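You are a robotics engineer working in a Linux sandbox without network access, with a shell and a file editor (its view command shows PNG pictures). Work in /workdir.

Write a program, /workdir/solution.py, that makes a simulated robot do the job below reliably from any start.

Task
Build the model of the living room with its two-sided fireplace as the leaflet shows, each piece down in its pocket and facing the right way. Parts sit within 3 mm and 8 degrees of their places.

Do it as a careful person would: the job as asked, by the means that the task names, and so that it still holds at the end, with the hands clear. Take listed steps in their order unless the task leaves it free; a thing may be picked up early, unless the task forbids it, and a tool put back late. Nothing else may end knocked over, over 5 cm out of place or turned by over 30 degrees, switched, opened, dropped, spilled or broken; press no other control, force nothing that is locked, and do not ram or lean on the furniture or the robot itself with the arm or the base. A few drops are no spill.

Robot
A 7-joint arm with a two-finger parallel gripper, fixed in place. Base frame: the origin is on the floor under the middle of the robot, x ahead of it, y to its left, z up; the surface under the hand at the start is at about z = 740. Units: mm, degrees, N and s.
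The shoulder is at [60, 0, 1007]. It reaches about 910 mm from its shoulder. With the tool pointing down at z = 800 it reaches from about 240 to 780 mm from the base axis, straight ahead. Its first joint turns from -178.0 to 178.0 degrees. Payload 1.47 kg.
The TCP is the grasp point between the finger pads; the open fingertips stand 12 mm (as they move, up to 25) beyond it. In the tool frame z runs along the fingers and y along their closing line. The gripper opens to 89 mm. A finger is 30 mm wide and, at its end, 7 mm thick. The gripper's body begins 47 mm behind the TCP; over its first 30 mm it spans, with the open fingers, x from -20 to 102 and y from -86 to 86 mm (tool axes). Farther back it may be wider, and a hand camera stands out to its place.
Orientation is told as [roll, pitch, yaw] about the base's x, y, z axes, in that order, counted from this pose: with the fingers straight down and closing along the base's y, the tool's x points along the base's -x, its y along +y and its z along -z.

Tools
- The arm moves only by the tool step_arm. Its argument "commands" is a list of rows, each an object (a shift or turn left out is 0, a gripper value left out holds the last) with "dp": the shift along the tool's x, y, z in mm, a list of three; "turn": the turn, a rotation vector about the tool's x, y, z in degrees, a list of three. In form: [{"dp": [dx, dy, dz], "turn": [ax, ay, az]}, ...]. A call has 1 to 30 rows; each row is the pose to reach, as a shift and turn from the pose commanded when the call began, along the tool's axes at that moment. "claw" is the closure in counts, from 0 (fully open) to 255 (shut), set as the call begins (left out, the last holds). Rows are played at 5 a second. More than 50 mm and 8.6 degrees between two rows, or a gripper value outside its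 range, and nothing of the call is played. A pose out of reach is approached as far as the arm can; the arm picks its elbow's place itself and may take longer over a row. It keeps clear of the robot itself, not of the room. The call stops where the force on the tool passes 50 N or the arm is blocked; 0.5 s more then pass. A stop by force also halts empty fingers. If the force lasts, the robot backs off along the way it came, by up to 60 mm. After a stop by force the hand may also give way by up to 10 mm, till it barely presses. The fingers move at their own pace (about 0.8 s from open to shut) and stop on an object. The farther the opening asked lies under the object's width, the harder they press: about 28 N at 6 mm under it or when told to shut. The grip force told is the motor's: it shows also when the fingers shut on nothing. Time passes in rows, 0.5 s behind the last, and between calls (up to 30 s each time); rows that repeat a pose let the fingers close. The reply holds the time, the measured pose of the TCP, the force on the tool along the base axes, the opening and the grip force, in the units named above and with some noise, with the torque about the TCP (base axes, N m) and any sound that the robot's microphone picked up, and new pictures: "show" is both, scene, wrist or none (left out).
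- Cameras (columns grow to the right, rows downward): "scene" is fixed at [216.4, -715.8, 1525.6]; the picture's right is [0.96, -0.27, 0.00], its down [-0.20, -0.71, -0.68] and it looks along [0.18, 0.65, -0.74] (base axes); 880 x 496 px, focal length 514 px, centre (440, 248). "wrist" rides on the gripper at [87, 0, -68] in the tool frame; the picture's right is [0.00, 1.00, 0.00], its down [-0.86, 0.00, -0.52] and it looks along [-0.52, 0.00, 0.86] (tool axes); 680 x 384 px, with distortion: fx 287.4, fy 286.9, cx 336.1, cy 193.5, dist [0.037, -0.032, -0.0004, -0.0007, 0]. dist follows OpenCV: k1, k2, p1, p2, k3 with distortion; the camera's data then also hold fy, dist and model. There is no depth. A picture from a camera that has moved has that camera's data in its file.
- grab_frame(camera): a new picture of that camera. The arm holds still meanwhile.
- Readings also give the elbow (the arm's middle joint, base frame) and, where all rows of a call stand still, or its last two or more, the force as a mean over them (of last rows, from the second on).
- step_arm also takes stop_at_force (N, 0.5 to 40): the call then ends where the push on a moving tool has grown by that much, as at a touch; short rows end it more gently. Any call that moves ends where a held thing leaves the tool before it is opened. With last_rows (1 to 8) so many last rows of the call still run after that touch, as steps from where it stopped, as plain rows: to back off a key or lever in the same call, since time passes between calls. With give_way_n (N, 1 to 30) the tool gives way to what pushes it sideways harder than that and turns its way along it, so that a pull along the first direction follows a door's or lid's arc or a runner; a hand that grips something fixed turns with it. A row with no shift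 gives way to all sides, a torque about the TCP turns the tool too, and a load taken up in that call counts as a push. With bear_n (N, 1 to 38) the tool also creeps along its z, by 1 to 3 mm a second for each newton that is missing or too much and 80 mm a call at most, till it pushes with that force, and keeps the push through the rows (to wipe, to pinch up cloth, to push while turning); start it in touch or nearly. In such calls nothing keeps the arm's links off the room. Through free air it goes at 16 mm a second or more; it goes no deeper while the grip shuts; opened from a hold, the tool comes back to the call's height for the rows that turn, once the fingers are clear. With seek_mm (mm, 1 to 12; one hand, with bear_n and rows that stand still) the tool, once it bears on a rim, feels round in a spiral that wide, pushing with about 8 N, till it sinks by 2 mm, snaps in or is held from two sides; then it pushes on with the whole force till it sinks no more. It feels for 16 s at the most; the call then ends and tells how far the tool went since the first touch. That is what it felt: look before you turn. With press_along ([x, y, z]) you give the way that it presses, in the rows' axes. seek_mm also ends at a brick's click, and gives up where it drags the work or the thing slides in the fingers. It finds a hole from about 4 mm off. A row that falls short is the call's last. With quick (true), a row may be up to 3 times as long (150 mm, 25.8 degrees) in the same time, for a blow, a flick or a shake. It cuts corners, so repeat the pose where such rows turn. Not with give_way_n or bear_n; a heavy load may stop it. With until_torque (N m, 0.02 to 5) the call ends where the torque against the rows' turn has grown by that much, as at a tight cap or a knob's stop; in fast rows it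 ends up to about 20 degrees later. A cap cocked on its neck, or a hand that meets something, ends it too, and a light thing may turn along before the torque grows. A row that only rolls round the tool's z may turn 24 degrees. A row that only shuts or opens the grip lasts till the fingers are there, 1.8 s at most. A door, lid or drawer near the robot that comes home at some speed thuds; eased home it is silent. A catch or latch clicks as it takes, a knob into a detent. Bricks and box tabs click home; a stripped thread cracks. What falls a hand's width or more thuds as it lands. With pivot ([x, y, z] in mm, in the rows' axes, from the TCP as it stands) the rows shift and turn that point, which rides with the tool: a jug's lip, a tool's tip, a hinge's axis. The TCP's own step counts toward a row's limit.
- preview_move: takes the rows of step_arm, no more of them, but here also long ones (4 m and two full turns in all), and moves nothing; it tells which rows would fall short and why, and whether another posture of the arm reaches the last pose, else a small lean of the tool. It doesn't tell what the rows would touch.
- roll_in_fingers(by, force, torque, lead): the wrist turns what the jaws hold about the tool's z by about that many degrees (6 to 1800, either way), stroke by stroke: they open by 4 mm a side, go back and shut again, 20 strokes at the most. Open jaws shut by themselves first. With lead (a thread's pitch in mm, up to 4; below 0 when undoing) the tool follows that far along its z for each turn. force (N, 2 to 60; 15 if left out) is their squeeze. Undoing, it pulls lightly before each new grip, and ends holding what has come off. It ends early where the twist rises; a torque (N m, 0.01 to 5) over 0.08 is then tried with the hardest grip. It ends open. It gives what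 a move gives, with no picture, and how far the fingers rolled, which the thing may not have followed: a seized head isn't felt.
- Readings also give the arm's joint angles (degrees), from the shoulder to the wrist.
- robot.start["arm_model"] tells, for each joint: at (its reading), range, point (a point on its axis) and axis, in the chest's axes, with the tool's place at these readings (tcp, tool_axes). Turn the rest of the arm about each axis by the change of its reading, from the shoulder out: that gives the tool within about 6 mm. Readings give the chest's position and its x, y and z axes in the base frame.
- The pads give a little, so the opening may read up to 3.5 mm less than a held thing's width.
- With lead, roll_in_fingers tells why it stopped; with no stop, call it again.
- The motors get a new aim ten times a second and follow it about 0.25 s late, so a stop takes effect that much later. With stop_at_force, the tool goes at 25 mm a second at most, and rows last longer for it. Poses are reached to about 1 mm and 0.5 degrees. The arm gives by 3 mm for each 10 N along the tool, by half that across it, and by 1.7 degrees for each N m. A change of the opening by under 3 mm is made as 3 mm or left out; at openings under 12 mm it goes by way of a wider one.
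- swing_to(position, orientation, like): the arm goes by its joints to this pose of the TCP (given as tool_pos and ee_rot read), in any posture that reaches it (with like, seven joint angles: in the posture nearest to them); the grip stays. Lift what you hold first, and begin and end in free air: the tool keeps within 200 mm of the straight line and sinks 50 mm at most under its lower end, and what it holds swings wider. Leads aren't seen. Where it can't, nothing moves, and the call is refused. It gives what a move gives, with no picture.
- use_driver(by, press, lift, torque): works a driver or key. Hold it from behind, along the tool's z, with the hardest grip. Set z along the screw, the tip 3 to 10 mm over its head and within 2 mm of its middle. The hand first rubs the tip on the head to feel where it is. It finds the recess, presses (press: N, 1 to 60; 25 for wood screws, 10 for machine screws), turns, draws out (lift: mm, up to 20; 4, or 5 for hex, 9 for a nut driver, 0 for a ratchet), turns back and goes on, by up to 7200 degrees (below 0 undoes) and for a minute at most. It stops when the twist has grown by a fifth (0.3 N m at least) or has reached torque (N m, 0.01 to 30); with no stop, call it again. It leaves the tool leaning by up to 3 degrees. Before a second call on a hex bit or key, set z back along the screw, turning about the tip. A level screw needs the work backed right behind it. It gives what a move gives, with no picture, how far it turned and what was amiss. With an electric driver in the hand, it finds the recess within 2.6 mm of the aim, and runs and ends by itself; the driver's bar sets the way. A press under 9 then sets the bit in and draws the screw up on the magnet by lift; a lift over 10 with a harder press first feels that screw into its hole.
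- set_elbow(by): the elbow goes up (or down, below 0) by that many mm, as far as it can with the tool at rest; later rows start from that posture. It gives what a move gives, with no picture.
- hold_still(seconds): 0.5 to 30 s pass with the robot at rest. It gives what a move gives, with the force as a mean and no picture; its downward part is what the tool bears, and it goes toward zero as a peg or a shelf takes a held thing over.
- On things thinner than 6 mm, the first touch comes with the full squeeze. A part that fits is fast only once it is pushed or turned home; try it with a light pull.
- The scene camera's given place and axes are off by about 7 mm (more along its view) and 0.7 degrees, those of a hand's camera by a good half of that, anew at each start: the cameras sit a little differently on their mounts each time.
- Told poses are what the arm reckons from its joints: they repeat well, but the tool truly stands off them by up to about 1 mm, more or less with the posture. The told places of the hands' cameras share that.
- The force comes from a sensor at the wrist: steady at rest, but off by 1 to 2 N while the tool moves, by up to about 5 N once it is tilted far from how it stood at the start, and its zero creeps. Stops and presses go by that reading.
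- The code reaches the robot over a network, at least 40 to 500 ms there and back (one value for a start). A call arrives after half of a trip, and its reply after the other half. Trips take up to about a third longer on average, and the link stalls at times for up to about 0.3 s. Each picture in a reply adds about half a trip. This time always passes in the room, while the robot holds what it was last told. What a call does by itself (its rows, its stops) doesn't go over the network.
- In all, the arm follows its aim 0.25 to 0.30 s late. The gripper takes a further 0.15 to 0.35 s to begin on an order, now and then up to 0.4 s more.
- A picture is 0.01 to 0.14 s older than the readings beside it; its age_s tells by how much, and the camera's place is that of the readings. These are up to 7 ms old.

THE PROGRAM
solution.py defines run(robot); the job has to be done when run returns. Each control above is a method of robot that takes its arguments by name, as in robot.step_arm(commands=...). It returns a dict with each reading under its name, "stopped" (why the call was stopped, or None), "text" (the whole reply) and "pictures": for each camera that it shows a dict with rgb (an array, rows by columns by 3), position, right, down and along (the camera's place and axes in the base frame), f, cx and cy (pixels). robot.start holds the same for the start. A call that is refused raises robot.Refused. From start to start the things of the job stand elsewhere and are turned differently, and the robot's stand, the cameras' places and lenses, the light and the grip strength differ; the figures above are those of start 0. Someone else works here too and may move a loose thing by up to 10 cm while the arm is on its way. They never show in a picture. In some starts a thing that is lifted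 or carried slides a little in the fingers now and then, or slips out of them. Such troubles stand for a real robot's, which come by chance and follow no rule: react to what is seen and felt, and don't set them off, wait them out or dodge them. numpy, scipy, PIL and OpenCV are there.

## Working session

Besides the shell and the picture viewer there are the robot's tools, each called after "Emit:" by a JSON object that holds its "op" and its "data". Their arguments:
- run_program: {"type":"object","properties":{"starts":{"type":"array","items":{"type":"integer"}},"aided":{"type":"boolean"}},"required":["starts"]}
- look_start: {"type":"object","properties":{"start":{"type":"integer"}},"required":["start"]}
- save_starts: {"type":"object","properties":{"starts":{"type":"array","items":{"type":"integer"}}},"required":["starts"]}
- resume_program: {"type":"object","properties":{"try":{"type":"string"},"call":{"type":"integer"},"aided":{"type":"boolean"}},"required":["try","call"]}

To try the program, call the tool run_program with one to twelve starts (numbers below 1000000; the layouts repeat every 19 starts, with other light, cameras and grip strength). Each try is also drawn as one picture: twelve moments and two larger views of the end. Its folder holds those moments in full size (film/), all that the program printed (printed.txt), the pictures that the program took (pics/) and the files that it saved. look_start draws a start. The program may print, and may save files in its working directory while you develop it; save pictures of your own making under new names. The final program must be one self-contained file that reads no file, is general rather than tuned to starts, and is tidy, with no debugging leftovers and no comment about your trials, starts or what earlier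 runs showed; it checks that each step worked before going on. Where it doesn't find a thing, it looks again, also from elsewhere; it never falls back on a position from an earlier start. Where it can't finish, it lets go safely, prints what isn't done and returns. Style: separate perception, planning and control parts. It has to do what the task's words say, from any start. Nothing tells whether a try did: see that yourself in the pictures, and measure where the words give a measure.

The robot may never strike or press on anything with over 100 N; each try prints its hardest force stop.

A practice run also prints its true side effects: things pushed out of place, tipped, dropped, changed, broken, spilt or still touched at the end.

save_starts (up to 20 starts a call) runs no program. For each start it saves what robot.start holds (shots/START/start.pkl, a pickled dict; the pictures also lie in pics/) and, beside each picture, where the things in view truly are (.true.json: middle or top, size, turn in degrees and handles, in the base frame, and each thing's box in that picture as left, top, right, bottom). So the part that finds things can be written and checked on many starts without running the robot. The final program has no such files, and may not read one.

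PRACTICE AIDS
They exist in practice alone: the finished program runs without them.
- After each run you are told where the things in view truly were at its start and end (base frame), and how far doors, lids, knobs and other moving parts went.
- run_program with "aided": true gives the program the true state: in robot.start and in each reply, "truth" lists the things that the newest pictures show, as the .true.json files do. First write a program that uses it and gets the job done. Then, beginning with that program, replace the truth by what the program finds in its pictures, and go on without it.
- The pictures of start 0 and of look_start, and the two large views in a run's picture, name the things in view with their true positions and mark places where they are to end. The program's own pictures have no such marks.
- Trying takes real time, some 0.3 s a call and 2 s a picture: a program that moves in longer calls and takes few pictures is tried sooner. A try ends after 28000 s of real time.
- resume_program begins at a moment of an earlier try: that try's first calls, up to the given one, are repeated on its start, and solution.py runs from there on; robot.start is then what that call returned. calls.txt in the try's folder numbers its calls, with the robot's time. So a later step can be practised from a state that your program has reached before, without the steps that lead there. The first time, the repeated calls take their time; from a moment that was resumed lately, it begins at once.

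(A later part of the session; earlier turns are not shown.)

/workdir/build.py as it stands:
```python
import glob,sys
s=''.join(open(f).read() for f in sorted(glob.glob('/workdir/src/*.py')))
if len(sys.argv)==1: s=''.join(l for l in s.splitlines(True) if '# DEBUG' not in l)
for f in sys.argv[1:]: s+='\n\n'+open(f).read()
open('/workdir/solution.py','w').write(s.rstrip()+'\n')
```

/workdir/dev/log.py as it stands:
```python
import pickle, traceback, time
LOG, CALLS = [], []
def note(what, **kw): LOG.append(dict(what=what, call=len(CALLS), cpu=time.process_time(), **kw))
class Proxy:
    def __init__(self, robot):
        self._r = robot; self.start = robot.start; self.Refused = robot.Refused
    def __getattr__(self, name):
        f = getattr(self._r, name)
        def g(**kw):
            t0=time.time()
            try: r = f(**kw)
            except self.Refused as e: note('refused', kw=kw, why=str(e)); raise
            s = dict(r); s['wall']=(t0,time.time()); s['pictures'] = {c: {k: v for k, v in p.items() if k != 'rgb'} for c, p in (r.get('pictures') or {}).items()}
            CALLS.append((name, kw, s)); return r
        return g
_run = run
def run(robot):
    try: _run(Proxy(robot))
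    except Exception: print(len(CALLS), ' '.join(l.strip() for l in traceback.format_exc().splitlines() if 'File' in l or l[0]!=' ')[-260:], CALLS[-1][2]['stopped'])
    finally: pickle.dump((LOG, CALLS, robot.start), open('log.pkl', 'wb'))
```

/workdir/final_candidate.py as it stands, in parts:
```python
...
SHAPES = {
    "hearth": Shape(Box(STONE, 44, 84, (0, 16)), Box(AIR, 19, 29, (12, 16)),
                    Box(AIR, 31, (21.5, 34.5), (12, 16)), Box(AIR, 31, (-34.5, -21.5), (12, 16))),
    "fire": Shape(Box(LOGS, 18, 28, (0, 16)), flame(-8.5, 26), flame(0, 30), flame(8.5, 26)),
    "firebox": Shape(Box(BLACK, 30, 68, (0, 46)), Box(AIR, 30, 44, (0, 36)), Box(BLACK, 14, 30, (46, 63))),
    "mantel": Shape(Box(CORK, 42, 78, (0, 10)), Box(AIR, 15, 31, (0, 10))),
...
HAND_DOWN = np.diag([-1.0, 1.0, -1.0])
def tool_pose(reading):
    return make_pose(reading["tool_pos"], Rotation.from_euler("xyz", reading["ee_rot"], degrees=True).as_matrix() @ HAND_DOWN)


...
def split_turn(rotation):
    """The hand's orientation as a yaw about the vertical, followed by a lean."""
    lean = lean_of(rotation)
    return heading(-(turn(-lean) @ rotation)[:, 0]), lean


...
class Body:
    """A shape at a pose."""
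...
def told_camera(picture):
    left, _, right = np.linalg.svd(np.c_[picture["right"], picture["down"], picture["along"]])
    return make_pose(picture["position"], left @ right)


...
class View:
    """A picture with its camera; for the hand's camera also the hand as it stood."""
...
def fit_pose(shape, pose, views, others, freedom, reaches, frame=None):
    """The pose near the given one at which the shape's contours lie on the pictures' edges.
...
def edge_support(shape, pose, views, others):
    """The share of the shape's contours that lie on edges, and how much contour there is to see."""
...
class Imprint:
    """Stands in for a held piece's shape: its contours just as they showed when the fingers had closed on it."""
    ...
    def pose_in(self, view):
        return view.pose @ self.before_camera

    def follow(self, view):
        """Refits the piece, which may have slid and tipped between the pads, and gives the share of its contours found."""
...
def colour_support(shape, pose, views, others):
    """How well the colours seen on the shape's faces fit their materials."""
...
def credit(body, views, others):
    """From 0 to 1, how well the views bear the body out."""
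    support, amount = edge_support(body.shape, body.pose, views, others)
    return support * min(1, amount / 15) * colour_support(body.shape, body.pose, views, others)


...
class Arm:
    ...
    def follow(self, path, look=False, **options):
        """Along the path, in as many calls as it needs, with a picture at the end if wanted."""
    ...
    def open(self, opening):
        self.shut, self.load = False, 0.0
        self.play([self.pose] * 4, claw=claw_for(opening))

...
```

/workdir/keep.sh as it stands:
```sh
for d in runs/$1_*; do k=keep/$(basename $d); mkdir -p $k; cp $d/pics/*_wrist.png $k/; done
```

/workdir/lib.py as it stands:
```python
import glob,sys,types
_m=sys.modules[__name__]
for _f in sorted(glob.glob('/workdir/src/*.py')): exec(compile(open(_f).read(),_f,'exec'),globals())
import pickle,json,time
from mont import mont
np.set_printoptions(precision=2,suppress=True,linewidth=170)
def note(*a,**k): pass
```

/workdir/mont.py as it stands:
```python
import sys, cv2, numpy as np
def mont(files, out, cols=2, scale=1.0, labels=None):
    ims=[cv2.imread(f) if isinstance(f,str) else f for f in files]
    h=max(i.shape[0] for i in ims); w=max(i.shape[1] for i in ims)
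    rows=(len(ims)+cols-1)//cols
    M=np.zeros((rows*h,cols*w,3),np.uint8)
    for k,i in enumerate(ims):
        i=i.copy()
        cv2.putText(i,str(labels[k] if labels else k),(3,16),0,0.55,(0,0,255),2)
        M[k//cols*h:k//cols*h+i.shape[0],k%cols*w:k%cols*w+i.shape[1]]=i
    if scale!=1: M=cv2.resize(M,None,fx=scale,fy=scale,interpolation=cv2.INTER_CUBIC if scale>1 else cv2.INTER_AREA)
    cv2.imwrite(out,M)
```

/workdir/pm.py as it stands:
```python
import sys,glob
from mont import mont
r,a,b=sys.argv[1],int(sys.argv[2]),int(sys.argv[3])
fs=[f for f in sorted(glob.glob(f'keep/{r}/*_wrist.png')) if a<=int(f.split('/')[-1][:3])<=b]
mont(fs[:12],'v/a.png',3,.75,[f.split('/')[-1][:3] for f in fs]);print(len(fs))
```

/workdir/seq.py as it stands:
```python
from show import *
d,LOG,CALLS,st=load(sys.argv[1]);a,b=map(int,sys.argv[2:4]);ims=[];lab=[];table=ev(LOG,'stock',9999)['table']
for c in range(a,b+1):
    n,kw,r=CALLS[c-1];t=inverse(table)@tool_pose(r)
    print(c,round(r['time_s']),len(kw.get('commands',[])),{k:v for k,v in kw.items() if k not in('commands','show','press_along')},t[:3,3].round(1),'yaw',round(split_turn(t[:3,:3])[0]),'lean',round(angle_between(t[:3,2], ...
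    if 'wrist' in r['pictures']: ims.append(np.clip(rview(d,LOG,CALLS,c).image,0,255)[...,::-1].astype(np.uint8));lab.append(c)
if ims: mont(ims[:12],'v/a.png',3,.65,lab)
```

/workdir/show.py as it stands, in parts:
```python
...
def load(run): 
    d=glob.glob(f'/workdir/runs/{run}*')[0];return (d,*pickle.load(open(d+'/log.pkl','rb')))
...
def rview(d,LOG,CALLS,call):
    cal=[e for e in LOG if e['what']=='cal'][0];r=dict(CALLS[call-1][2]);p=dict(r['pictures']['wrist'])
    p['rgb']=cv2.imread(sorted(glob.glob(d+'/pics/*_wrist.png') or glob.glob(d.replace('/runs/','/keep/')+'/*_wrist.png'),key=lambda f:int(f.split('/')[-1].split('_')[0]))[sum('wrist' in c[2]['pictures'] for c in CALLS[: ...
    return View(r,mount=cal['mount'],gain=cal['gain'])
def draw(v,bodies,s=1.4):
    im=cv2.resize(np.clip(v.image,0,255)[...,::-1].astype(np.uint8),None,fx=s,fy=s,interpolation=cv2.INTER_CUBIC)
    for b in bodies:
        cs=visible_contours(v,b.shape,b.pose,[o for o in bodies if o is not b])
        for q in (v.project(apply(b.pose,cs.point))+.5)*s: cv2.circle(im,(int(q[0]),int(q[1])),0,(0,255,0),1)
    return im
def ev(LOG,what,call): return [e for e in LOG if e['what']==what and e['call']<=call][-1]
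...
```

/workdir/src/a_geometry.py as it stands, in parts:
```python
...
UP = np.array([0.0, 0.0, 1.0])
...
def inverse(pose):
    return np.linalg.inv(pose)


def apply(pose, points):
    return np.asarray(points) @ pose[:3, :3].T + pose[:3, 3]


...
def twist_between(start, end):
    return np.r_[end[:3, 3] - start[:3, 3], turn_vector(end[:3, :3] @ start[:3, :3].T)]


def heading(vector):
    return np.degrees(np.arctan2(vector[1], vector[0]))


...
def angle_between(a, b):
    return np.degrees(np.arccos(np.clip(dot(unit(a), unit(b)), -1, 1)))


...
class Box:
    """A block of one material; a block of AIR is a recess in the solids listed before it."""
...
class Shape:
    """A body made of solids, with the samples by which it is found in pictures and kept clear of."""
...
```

View /workdir/v/a.png

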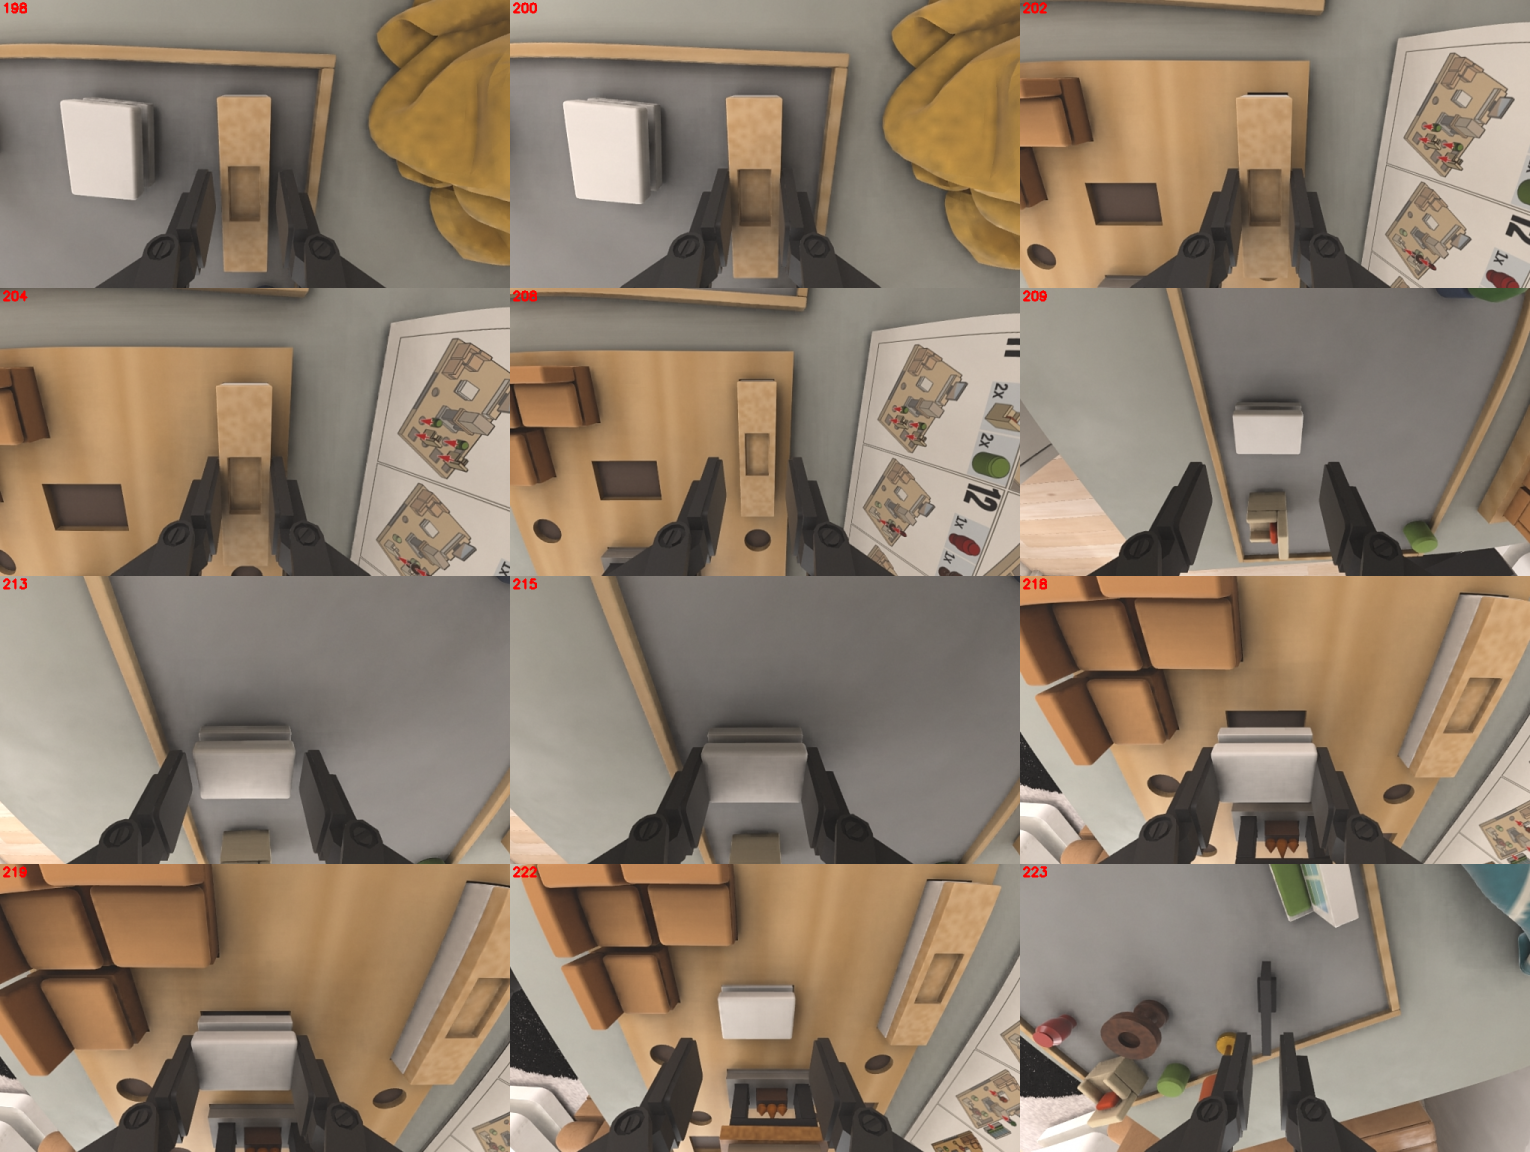

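```bash
cd /workdir && python3 pm.py 029_start317 224 243
```

```text
8
```

View /workdir/v/a.png

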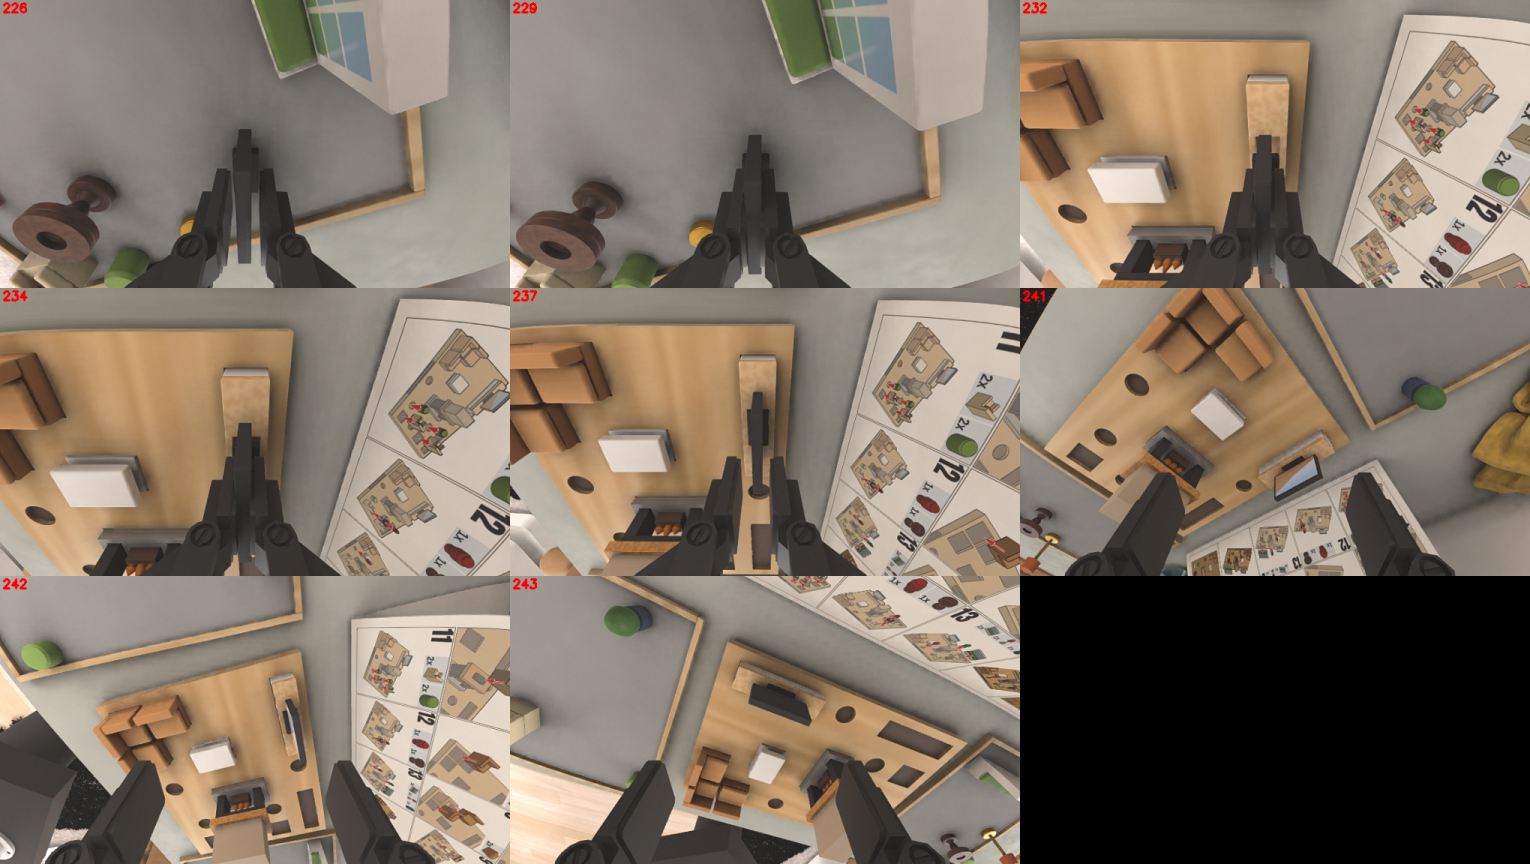

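```bash
cd /workdir && python3 build.py dev/log.py
```

```text
(no output)
```

Emit:
{"op": "run_program", "data": {"starts": [314]}}

```text
start 314: the program ran to its end; ended at 897 s after 315 calls; force stops 0; side effects: none; picture: runs/030_start314/film.png
truly, at the start (base frame, mm): model hearth middle [176.0, 583.0, 753.0], turned 46.0 degrees; model log fire middle [94.0, 577.0, 760.0], turned 20.0 degrees; model firebox middle [550.0, 188.0, 776.0], turned 39.0 degrees; model mantel middle [495.0, 143.0, 750.0], turned -1.0 degrees; model chimney middle [693.0, 142.0, 768.0], turned 45.0 degrees; model sofa corner middle [-26.0, 563.0, 766.0], turned -43.0 degrees; model sofa seat middle [25.0, 508.0, 766.0], turned -49.0 degrees; model sofa seat middle [154.0, 517.0, 766.0], turned 135.0 degrees; model coffee table middle [97.0, 666.0, 757.0], turned 40.0 degrees; model media unit middle [166.0, 704.0, 758.0], turned -44.0 degrees; model television middle [629.0, 101.0, 767.0], turned -52.0 degrees; model ottoman middle [90.0, 476.0, 758.0], turned 75.0 degrees; model ottoman middle [424.0, 91.0, 758.0], turned -48.0 degrees; model armchair middle [31.0, 617.0, 771.0], turned -41.0 degrees; model armchair middle [508.0, 0.0, 771.0], turned -97.0 degrees; model pedestal table middle [550.0, 69.0, 765.0], turned -48.0 degrees
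truly, at the end (base frame, mm): model hearth middle [372.0, 341.0, 763.0], turned -48.0 degrees; model log fire middle [371.0, 341.0, 782.0], turned -48.0 degrees; model firebox middle [372.0, 341.0, 798.0], turned 133.0 degrees; model mantel middle [372.0, 341.0, 818.0], turned 133.0 degrees; model chimney middle [372.0, 342.0, 846.0], turned 133.0 degrees; model sofa corner middle [193.0, 399.0, 776.0], turned -48.0 degrees; model sofa seat middle [228.0, 430.0, 776.0], turned -138.0 degrees; model sofa seat middle [225.0, 364.0, 776.0], turned -48.0 degrees; model coffee table middle [301.0, 400.0, 767.0], turned 132.0 degrees; model media unit middle [362.0, 498.0, 768.0], turned -48.0 degrees; model television middle [362.0, 498.0, 799.0], turned -48.0 degrees; model ottoman middle [441.0, 327.0, 768.0], turned -8.0 degrees; model ottoman middle [350.0, 245.0, 768.0], turned 69.0 degrees; model armchair middle [388.0, 203.0, 781.0], turned 42.0 degrees; model armchair middle [478.0, 284.0, 781.0], turned 42.0 degrees; model pedestal table middle [430.0, 249.0, 775.0], turned -31.0 degrees
The model is built.
```

```bash
cd /workdir && export OMP_NUM_THREADS=1 OPENBLAS_NUM_THREADS=1; sh keep.sh 030; python3 brief.py 030_start314; python3 - <<'E'
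from show import *
d,LOG,CALLS,st=load('030_start314')
c=[e['call'] for e in LOG if e['what']=='plan' and e['kind']=='window'][0]
T=ev(LOG,'stock',9999)['table']
for i in range(c,c+14):
    n,kw,r=CALLS[i-1];t=inverse(T)@tool_pose(r)
    print(i,r['time_s'],len(kw.get('commands',[])),t[:3,3].round(1),'yaw',round(split_turn(t[:3,:3])[0]),'lean',round(angle_between(t[:3,2],-UP)),r['gripper_width'],r['force'],r['joint angles'],'pic' if r['pictures'] else '')
    if len(kw.get('commands',[]))>8 and 'stop_at_force' not in kw and r['gripper_width']<12:
        p=inverse(T)@tool_pose(CALLS[i-2][2])
        print('   ',[tuple(apply(p,row['dp']).round().astype(int).tolist()) for row in kw['commands']])
print([ (apply(inverse(T),t[:3,3]).round(1),round(heading((inverse(T)@t)[:3,0]),1)) for t in ev(LOG,'stock',9999)['trays']])
E
sed -n 266,286p runs/029_start314/calls.txt | tr '\n' ';'
```

```text
== 030_start314 315
[28 hearth] [41 fire] [58 firebox] [73 mantel] [87 chimney] [101 corner] [114 seat] [129 seat] [143 media u] [157 coffee ] [172 televis] [188 armchai] [201 armchai] SLID(211 0.33>0.80>0.83 [-0.   4.7  0.  -0. ]) [217 ottoman] [232 ottoman] [243 pedesta] [255 vase] [266 window] [281 lamp] [294 plant]
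266 765.7 13 [132.3 -12.8 133.9] yaw -90 lean 15 29.6 [-0.5, 0.0, -0.1] [13.0, 15.1, 23.5, 113.4, -8.0, 67.7, -1.6] pic
267 770.7 19 [270.6 115.7 122.7] yaw 178 lean 0 19.5 [-0.5, -0.2, 0.1] [17.7, 32.8, 6.3, 89.4, -3.9, 58.0, 74.9] pic
268 771.8 2 [269.5 115.2 122.9] yaw 178 lean 0 19.5 [-0.2, -0.1, -0.1] [18.1, 32.9, 6.2, 89.2, -4.3, 58.5, 75.3] 
269 772.8 2 [270.  116.6 123.1] yaw 178 lean 0 19.5 [-0.5, -0.1, -0.1] [17.8, 32.9, 6.3, 89.2, -3.9, 58.1, 75.0] 
270 773.8 2 [270.7 115.5 123.1] yaw 178 lean 0 19.5 [-0.4, 0.0, 0.0] [17.7, 32.7, 6.3, 89.5, -3.9, 57.9, 74.9] 
271 777.5 15 [269.4 115.8  64. ] yaw 178 lean 0 19.5 [-0.4, -0.1, 0.0] [18.5, 37.7, 5.5, 91.5, -4.7, 51.3, 75.6] pic
272 779.2 5 [269.9 116.1  61.2] yaw 178 lean 0 19.5 [-0.4, 0.0, 0.1] [18.2, 37.8, 5.7, 92.0, -4.4, 50.4, 75.3] 
273 781.2 4 [269.9 116.1  61.2] yaw 178 lean 0 9.9 [-0.2, 0.1, 0.0] [18.2, 37.8, 5.7, 92.0, -4.4, 50.3, 75.3] pic
274 783.1 6 [269.7 115.6  73.1] yaw 178 lean 0 9.9 [-0.5, -0.1, -1.0] [18.2, 36.6, 5.8, 91.8, -4.2, 51.7, 75.2] 
275 786.5 14 [103.9 109.   96.4] yaw 180 lean 0 9.9 [-0.5, 0.1, -0.7] [30.8, 27.4, 9.0, 103.0, -5.7, 49.7, 90.6] pic
    [(270, 116, 93), (251, 115, 102), (233, 114, 102), (214, 113, 102), (196, 112, 102), (178, 112, 102), (159, 111, 102), (141, 110, 102), (123, 109, 102), (104, 108, 102), (104, 108, 96), (104, 108, 96), (104, 108, 96), (104, 108, 96)]
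276 789.3 8 [103.7 108.   78.8] yaw -180 lean 0 9.9 [-0.4, 0.0, -0.9] [30.6, 29.1, 9.0, 103.4, -5.6, 47.9, 90.0] pic
277 792.1 19 [104.1 108.5  75.1] yaw -180 lean 0 9.9 [-0.6, -0.1, 0.2] [30.7, 29.6, 8.9, 103.4, -5.7, 47.5, 90.1] 
278 795.1 12 [104.1 108.3  70.9] yaw 180 lean 0 9.9 [-0.6, 0.0, 3.7] [30.6, 29.9, 8.8, 103.7, -5.6, 46.7, 90.0] 
    [(104, 108, 75), (104, 108, 75), (104, 108, 75), (104, 108, 75), (104, 108, 75), (104, 108, 75), (104, 108, 75), (104, 108, 75), (104, 108, 75), (104, 108, 75), (104, 108, 75), (104, 108, 75)]
279 796.0 1 [104.2 108.2  70.9] yaw -180 lean 0 9.9 [0.4, 0.6, 2.5] [30.5, 29.8, 8.9, 103.8, -5.5, 46.7, 89.8] 
[(array([-334.9,  -24.9,   -0. ]), np.float64(1.5)), (array([320.1, -10.3,   0. ]), np.float64(0.0))]
266 753.8 s step_arm;267 755.7 s step_arm;268 761.8 s step_arm;269 764.3 s step_arm;270 767.6 s step_arm;271 769.4 s step_arm;272 772.6 s step_arm;273 777.7 s step_arm;274 778.8 s step_arm;275 782.4 s step_arm;276 784.1 s step_arm;277 786.1 s step_arm;278 788.0 s step_arm;279 791.5 s step_arm;280 793.1 s step_arm;281 795.1 s step_arm;282 800.0 s step_arm;283 801.8 s step_arm;284 805.1 s step_arm;285 806.4 s step_arm;286 809.8 s step_arm;
```

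```bash
cd /workdir && ls keep/029_start314 | grep png | awk -F_ '$1>=340 && $1<=440{printf "%s ",$1}'; python3 - <<'E'
import glob,json,numpy as np
from mont import mont
fs=[]
for f in sorted(glob.glob('keep/029_start314/*_wrist.png')):
    n=int(f.split('/')[-1][:3])
    if 340<n<440:
        j=json.load(open(f.replace('keep/029_start314','runs/029_start314/pics').replace('.png','.json')))
        if j['position'][2]<975: fs.append(f)
print(len(fs))
mont(fs[:15],'v/a.png',3,.72,[f.split('/')[-1][:3] for f in fs])
E
```

```text
340 344 346 352 353 354 355 356 357 358 359 362 364 369 370 371 372 373 374 375 376 381 383 388 389 390 391 392 393 394 395 400 402 404 408 409 412 413 414 416 417 418 419 420 422 424 427 432 433 436 438 19
```

View /workdir/v/a.png

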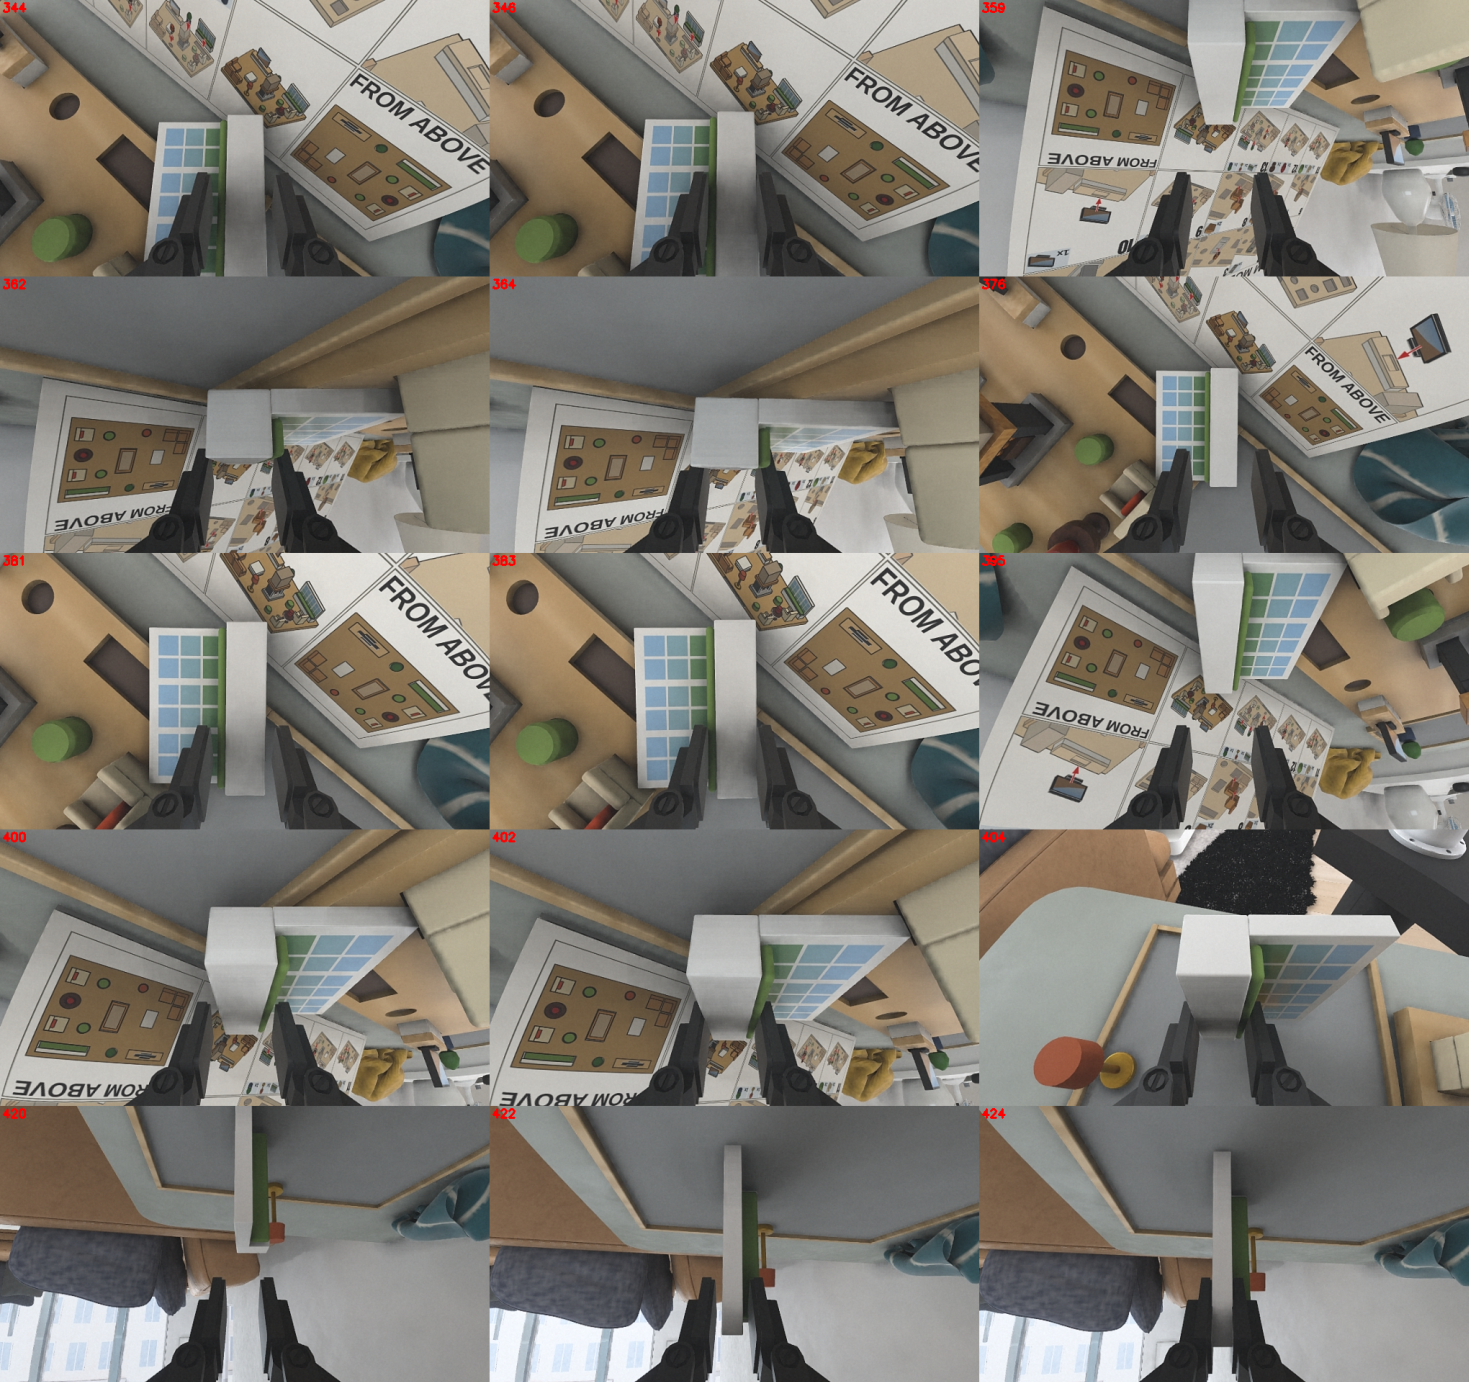

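```bash
cd /workdir && export OMP_NUM_THREADS=1 OPENBLAS_NUM_THREADS=1; cp runs/029_start314/pics/*.json keep/029_start314/; python3 - <<'E'
from show import *
W=[];F=[];B=[]
for f in sorted(glob.glob('runs/0[23]*/log.pkl')):
    r=f.split('/')[1]
    try: d,LOG,CALLS,st=load(r)
    except Exception as e: continue
    for e in LOG:
        if e['what']=='plan': p=e
        if e['what']=='closed': W.append((round(e['width']-e['want'],1),e['kind'],round(float(e['want']),1)))
        if e['what']=='insert': F.append((round(e['left'],1),round(e['first'],1),e['kind'],r,e['call']))
        if e['what']=='setback' and 'did not close' in e['why']:
            g=[c for c in CALLS[:e['call']] if c[1].get('claw')==255][-1]
            B.append((r,p['kind'],round(float(p['width']),1),g[2]['gripper_width']))
print(len(W),[ (float(a),b,c) for a,b,c in sorted(W)[:25]]);print([(float(a),b,c) for a,b,c in sorted(W)[-6:]]);print(B)
print(len(F));[print(*f) for f in sorted(F)[:12]]
E
```

```text
1499 [(-0.8999999761581421, 'pedestal', 40.0), (-0.8999999761581421, 'pedestal', 40.0), (-0.8999999761581421, 'pedestal', 40.0), (-0.8999999761581421, 'pedestal', 40.0), (-0.800000011920929, 'ottoman', 27.0), (-0.800000011920929, 'pedestal', 40.0), (-0.800000011920929, 'pedestal', 40.0), (-0.800000011920929, 'pedestal', 40.0), (-0.800000011920929, 'pedestal', 40.0), (-0.800000011920929, 'plant', 27.0), (-0.800000011920929, 'plant', 27.0), (-0.800000011920929, 'plant', 27.0), (-0.800000011920929, 'plant', 27.0), (-0.800000011920929, 'plant', 27.0), (-0.800000011920929, 'plant', 27.0), (-0.800000011920929, 'plant', 27.0), (-0.800000011920929, 'plant', 27.0), (-0.800000011920929, 'plant', 27.0), (-0.699999988079071, 'ottoman', 27.0), (-0.699999988079071, 'pedestal', 40.0), (-0.699999988079071, 'pedestal',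 40.0), (-0.699999988079071, 'plant', 27.0), (-0.699999988079071, 'plant', 27.0), (-0.6000000238418579, 'ottoman', 27.0), (-0.6000000238418579, 'ottoman', 27.0)]
[(1.100000023841858, 'vase', 28.0), (1.100000023841858, 'vase', 28.0), (1.100000023841858, 'vase', 28.0), (1.2000000476837158, 'vase', 20.0), (2.200000047683716, 'window', 26.5), (2.4000000953674316, 'window', 26.5)]
[('023_start111', 'fire', 18.0, 0.0), ('023_start116', 'hearth', 44.0, 0.0), ('028_start303', 'hearth', 44.0, 0.0)]
1354
-4.0 -4.0 ottoman 027_start223 311
-3.4 -3.4 corner 028_start310 123
-1.4 -1.4 firebox 020_start4 127
-1.3 1.5 firebox 027_start227 83
-1.3 2.6 coffee table 027_start223 227
-1.2 2.1 firebox 027_start224 73
-1.2 2.4 firebox 025_start201 77
-1.1 -1.1 firebox 022_start101 77
-1.1 -1.1 mantel 022_start106 82
-1.1 3.3 coffee table 028_start304 209
-1.1 15.1 mantel 026_start215 119
-1.0 -1.0 firebox 027_start231 72
```

```bash
cd /workdir && export OMP_NUM_THREADS=1 OPENBLAS_NUM_THREADS=1; cat > swing314.py <<'E'
from show import *
import json
d,LOG,CALLS,st=load('030_start314');cal=ev(LOG,'cal',999)
r0=CALLS[272][2];cam=inverse(tool_pose(r0))@told_camera(r0['pictures']['wrist'])
def view(n,w):
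    p=json.load(open(f'keep/029_start314/{n}_wrist.json'));p['rgb']=cv2.imread(f'keep/029_start314/{n}_wrist.png')[...,::-1]
    t=told_camera(p)@inverse(cam)
    return View(dict(pictures={'wrist':p},tool_pos=t[:3,3],ee_rot=Rotation.from_matrix(t[:3,:3]@HAND_DOWN).as_euler('xyz',degrees=True),gripper_width=w),mount=cal['mount'],gain=cal['gain'])
c=[e for e in LOG if e['what']=='closed' and e['kind']=='window'][0];S=SHAPES['window']
def start():
    v=view(321,9.9);return Imprint(S,fit_pose(S,c['seen'],[view(317,19.5),view(319,19.5)],[],[2,2,.3,.1,.1,2],(6,4,3,2)),v,[]),v
if __name__=='__main__':
    I,v=start();g=inverse(v.tool)@I.pose_in(v);ims=[draw(v,[Body(S,I.pose_in(v))],1)]
    print(credit(Body(S,I.pose_in(v)),[v],[]),colour_support(S,I.pose_in(v),[v],[]))
    for n in (324,326):
        v=view(n,9.9);s=I.follow(v);print(n,s,twist_between(g,inverse(v.tool)@I.pose_in(v)).round(1),credit(Body(S,I.pose_in(v)),[v],[]),colour_support(S,I.pose_in(v),[v],[]));ims.append(draw(v,[Body(S,I.pose_in(v))],1))
    mont(ims,'v/a.png',2,1)
E
python3 swing314.py
```

```text
0.7285262632387655 0.8523017934744443
324 0.3335103456566376 [-10.9  -0.7  29.3   0.2 -10.2  -0.3] 0.17644096014660696 0.4843222220473505
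326 0.34247427638718575 [-11.   -0.8  29.4   0.2 -10.2  -0.3] 0.15884393729187044 0.4577315312566922
```

View /workdir/v/a.png

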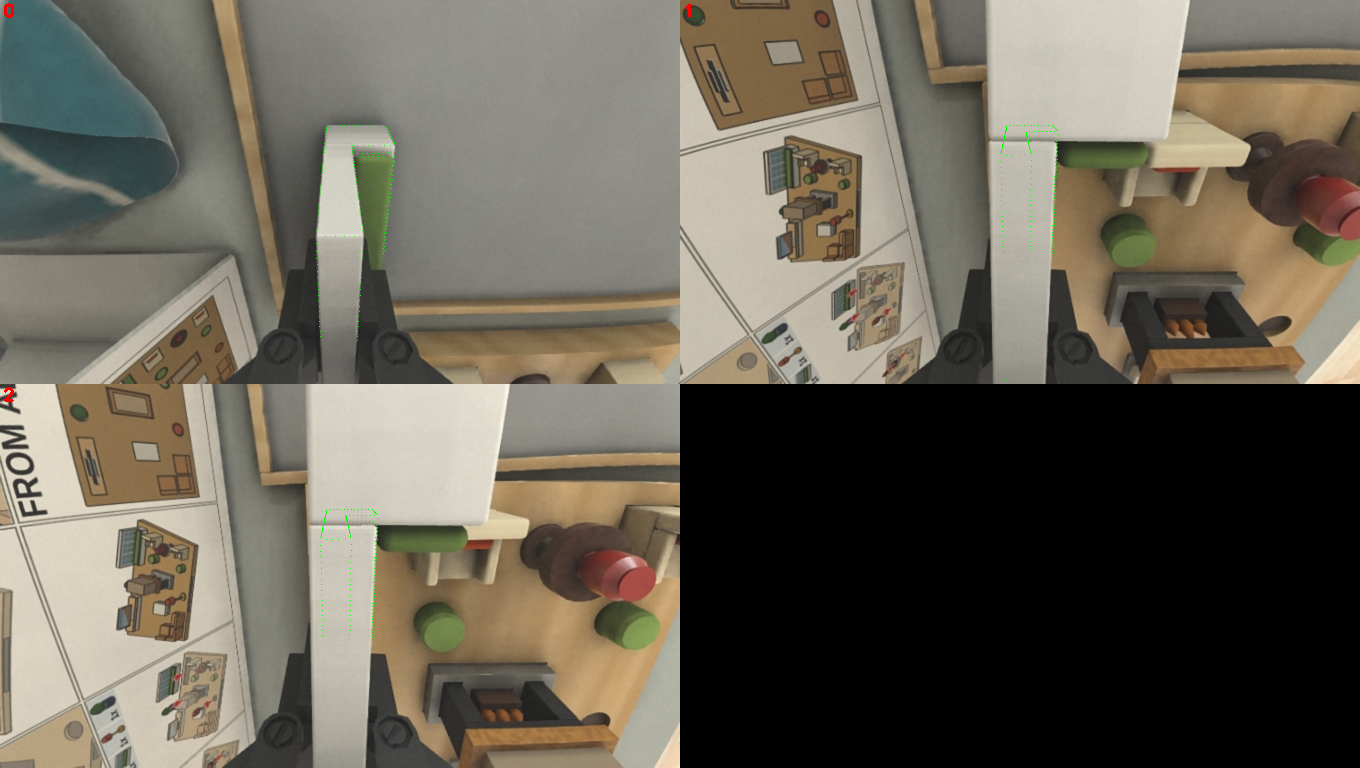

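```bash
cd /workdir && export OMP_NUM_THREADS=1 OPENBLAS_NUM_THREADS=1; python3 - <<'E'
from show import *
G=[]
for f in sorted(glob.glob('runs/02[4-8]*/log.pkl')):
    r=f.split('/')[1]
    d,LOG,CALLS,st=load(r)
    L=[e for e in LOG if e['what'] in('grip','insert','setback','plan','closed')]
    for i,e in enumerate(L):
        if e['what']=='closed': g=e['grip']
        if e['what']=='grip':
            nx=next((x for x in L[i+1:] if x['what']!='grip'),{'what':''})
            G.append((round(e['share'],2),r,e['call'],e['kind'],twist_between(g,e['grip']).round(0),nx['what'],nx.get('why',''),round(nx.get('left',0),1)))
print(len(G));[print(*g) for g in sorted(G,key=lambda g:g[0])[:22]]
E
python3 seq.py 027_start223 308 313 | cut -c1-190;  python3 seq.py 028_start310 120 125 | cut -c1-190
```

```text
1941
0.05 027_start225 210 television [0. 0. 0. 0. 0. 0.] setback television: the piece has turned in the fingers 0
0.22 027_start225 208 television [0. 0. 0. 0. 0. 0.] setback television: the piece has turned in the fingers 0
0.34 026_start219 262 armchair [ 1.  0. 16. -0.  5. -0.] insert  0.7
0.35 027_start225 209 television [0. 0. 0. 0. 0. 0.] setback television: the piece has turned in the fingers 0
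0.41 025_start208 326 plant [-1. -0. -1.  0. -0.  0.] insert  4.3
0.41 025_start208 332 plant [-0.  0. -1.  0. -0.  0.] insert  3.7
0.41 025_start208 338 plant [-0.  0. -2.  0. -0. -0.] setback plant: the piece does not go in 0
0.42 025_start208 296 plant [-0.  0. -1.  0. -0. -0.] insert  4.3
0.42 025_start208 307 plant [-0.  0. -1.  0. -0.  0.] insert  4.1
0.42 025_start208 319 plant [-0. -0. -2.  0. -0. -0.] insert  4.0
0.43 025_start208 290 plant [-0. -0. -1.  0. -0. -0.] insert  4.3
0.43 025_start208 301 plant [-1. -0. -1.  0. -0. -0.] insert  5.3
0.43 025_start208 313 plant [-0. -0. -1.  0. -0. -0.] insert  5.0
0.43 025_start208 340 plant [-0. -0. -1.  0.  0. -0.] setback plant: the piece does not go in 0
0.44 025_start208 291 plant [-0. -0. -1.  0. -0. -0.] insert  4.3
0.46 024_start107 138 seat [ 1.  0.  0. -0.  0. -0.] insert  0.4
0.48 025_start206 185 seat [-0.  1.  3. -0. -0. -1.] insert  4.4
0.48 028_start310 53 fire [ 0. -0. -0. -0.  0. -0.] insert  -0.1
0.5 025_start206 163 seat [-0.  0.  4. -0. -0. -1.] insert  5.5
0.5 025_start206 171 seat [-0.  1.  4. -0. -0. -1.] insert  4.5
0.5 025_start206 179 seat [-0.  1.  4. -0. -0. -1.] insert  5.0
0.5 026_start213 249 pedestal [-0. -0. -0.  0.  0. -0.] insert  -0.3
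308 917 30 {} [ 79.  -80.9 107.4] yaw 144 lean 0 w 26.4 F [-0.7, 0.4, -0.1]  []
309 918 4 {} [ 78.7 -79.4  91.9] yaw 144 lean 0 w 26.4 F [-0.8, 0.2, 0.0]  []
310 922 11 {'stop_at_force': 4} [ 78.5 -79.4  59.5] yaw 144 lean 0 w 26.4 F [-0.4, 0.4, -0.1]  []
311 926 18 {'stop_at_force': 2.5} [ 78.6 -79.2  48.4] yaw 144 lean 0 w 26.4 F [-0.6, 0.7, 0.1] stopped in row 18: the force on the tool changed by as much as was asked; the commanded pose no
312 928 4 {'claw': 152} [ 78.6 -79.1  48.4] yaw 144 lean 0 w 35.6 F [-0.5, 0.6, -0.1]  []
313 931 13 {'stop_at_force': 6} [ 78.5 -78.9  93. ] yaw 144 lean 0 w 35.6 F [-0.7, 0.3, -0.2]  []
120 413 30 {} [-137.2  -94.9   84.4] yaw -90 lean 0 w 41.9 F [0.2, -0.3, -0.3]  []
121 414 4 {} [-138.2  -94.8   78.2] yaw -89 lean 1 w 41.9 F [0.3, 0.1, -0.5]  []
122 418 8 {'stop_at_force': 4} [-137.8  -94.3   61.5] yaw -89 lean 0 w 41.9 F [0.3, -0.2, -0.5]  []
123 422 19 {'stop_at_force': 2.5} [-138.   -94.1   50.1] yaw -90 lean 0 w 41.9 F [0.2, 0.0, 0.6] stopped in row 17: the force on the tool changed by as much as was asked; the commanded pose 
124 425 4 {'claw': 106} [-138.   -94.1   50.1] yaw -90 lean 0 w 52.1 F [0.4, 0.1, 0.2]  []
125 428 13 {'stop_at_force': 6} [-138.2  -94.3   97.7] yaw -90 lean 0 w 52.1 F [0.2, -0.1, 0.1]  []
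```

```bash
cd /workdir && export OMP_NUM_THREADS=1 OPENBLAS_NUM_THREADS=1; cat > t.py <<'E'
from show import *
def win(top,bev,front=-12.5,L=98.5): return Shape(Box(WHITE, 104, 26, (0, 24)), Box(WHITE, 104, (3, 13), (24, 76)),Box(LAWN, L, (front, 3), (24, top), bev),*[Box(GLASS, (x - 14, x + 14), (3, 4), (top, 70)) for x in (-32.6, 0, 32.6)])
sets=[]
for r in ('028_start301','028_start302','028_start305','028_start307','028_start309','030_start314'):
    d,LOG,CALLS,st=load(r);c=[e for e in LOG if e['what']=='closed' and e['kind']=='window'][0]
    s=[e for e in LOG if e['what']=='stock'][0]
    cs=[i for i in range(s['call'],0,-1) if 'wrist' in CALLS[i-1][2]['pictures']][:7]
    sets.append((c['seen'],[rview(d,LOG,CALLS,i) for i in cs],[rview(d,LOG,CALLS,e['call']) for e in LOG if e['what']=='sight' and e['kind']=='window'][:2]))
for a in ((26.5,1.5),(28,1.5),(29,1.5),(29,2.5),(30,2.5),(29,2.5,-13),(29,2.5,-12),(29,2.5,-12.5,100),(29,2.5,-13,100),(29,2.5,-12.5,97)):
    S=win(*a);o=[]
    for p,vs,near in sets:
        q=fit_pose(S,p,vs,[],[2,2,.3,.1,.1,2],(4,3,2,2));n=fit_pose(S,p,near,[],[2,2,.3,.1,.1,2],(4,3,2,2))
        o.append((edge_support(S,q,vs,[])[0],colour_support(S,q,vs,[]),edge_support(S,n,near,[])[0],colour_support(S,n,near,[])))
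    print(a,np.mean(o,0).round(3))
E
python3 t.py
```

```text
(26.5, 1.5) [0.86 0.84 0.84 0.8 ]
(28, 1.5) [0.84 0.83 0.87 0.8 ]
(29, 1.5) [0.82 0.83 0.87 0.79]
(29, 2.5) [0.82 0.83 0.84 0.79]
(30, 2.5) [0.8  0.82 0.86 0.79]
(29, 2.5, -13) [0.82 0.82 0.88 0.78]
(29, 2.5, -12) [0.81 0.84 0.77 0.8 ]
(29, 2.5, -12.5, 100) [0.81 0.83 0.84 0.79]
(29, 2.5, -13, 100) [0.82 0.82 0.88 0.78]
(29, 2.5, -12.5, 97) [0.83 0.83 0.86 0.79]
```

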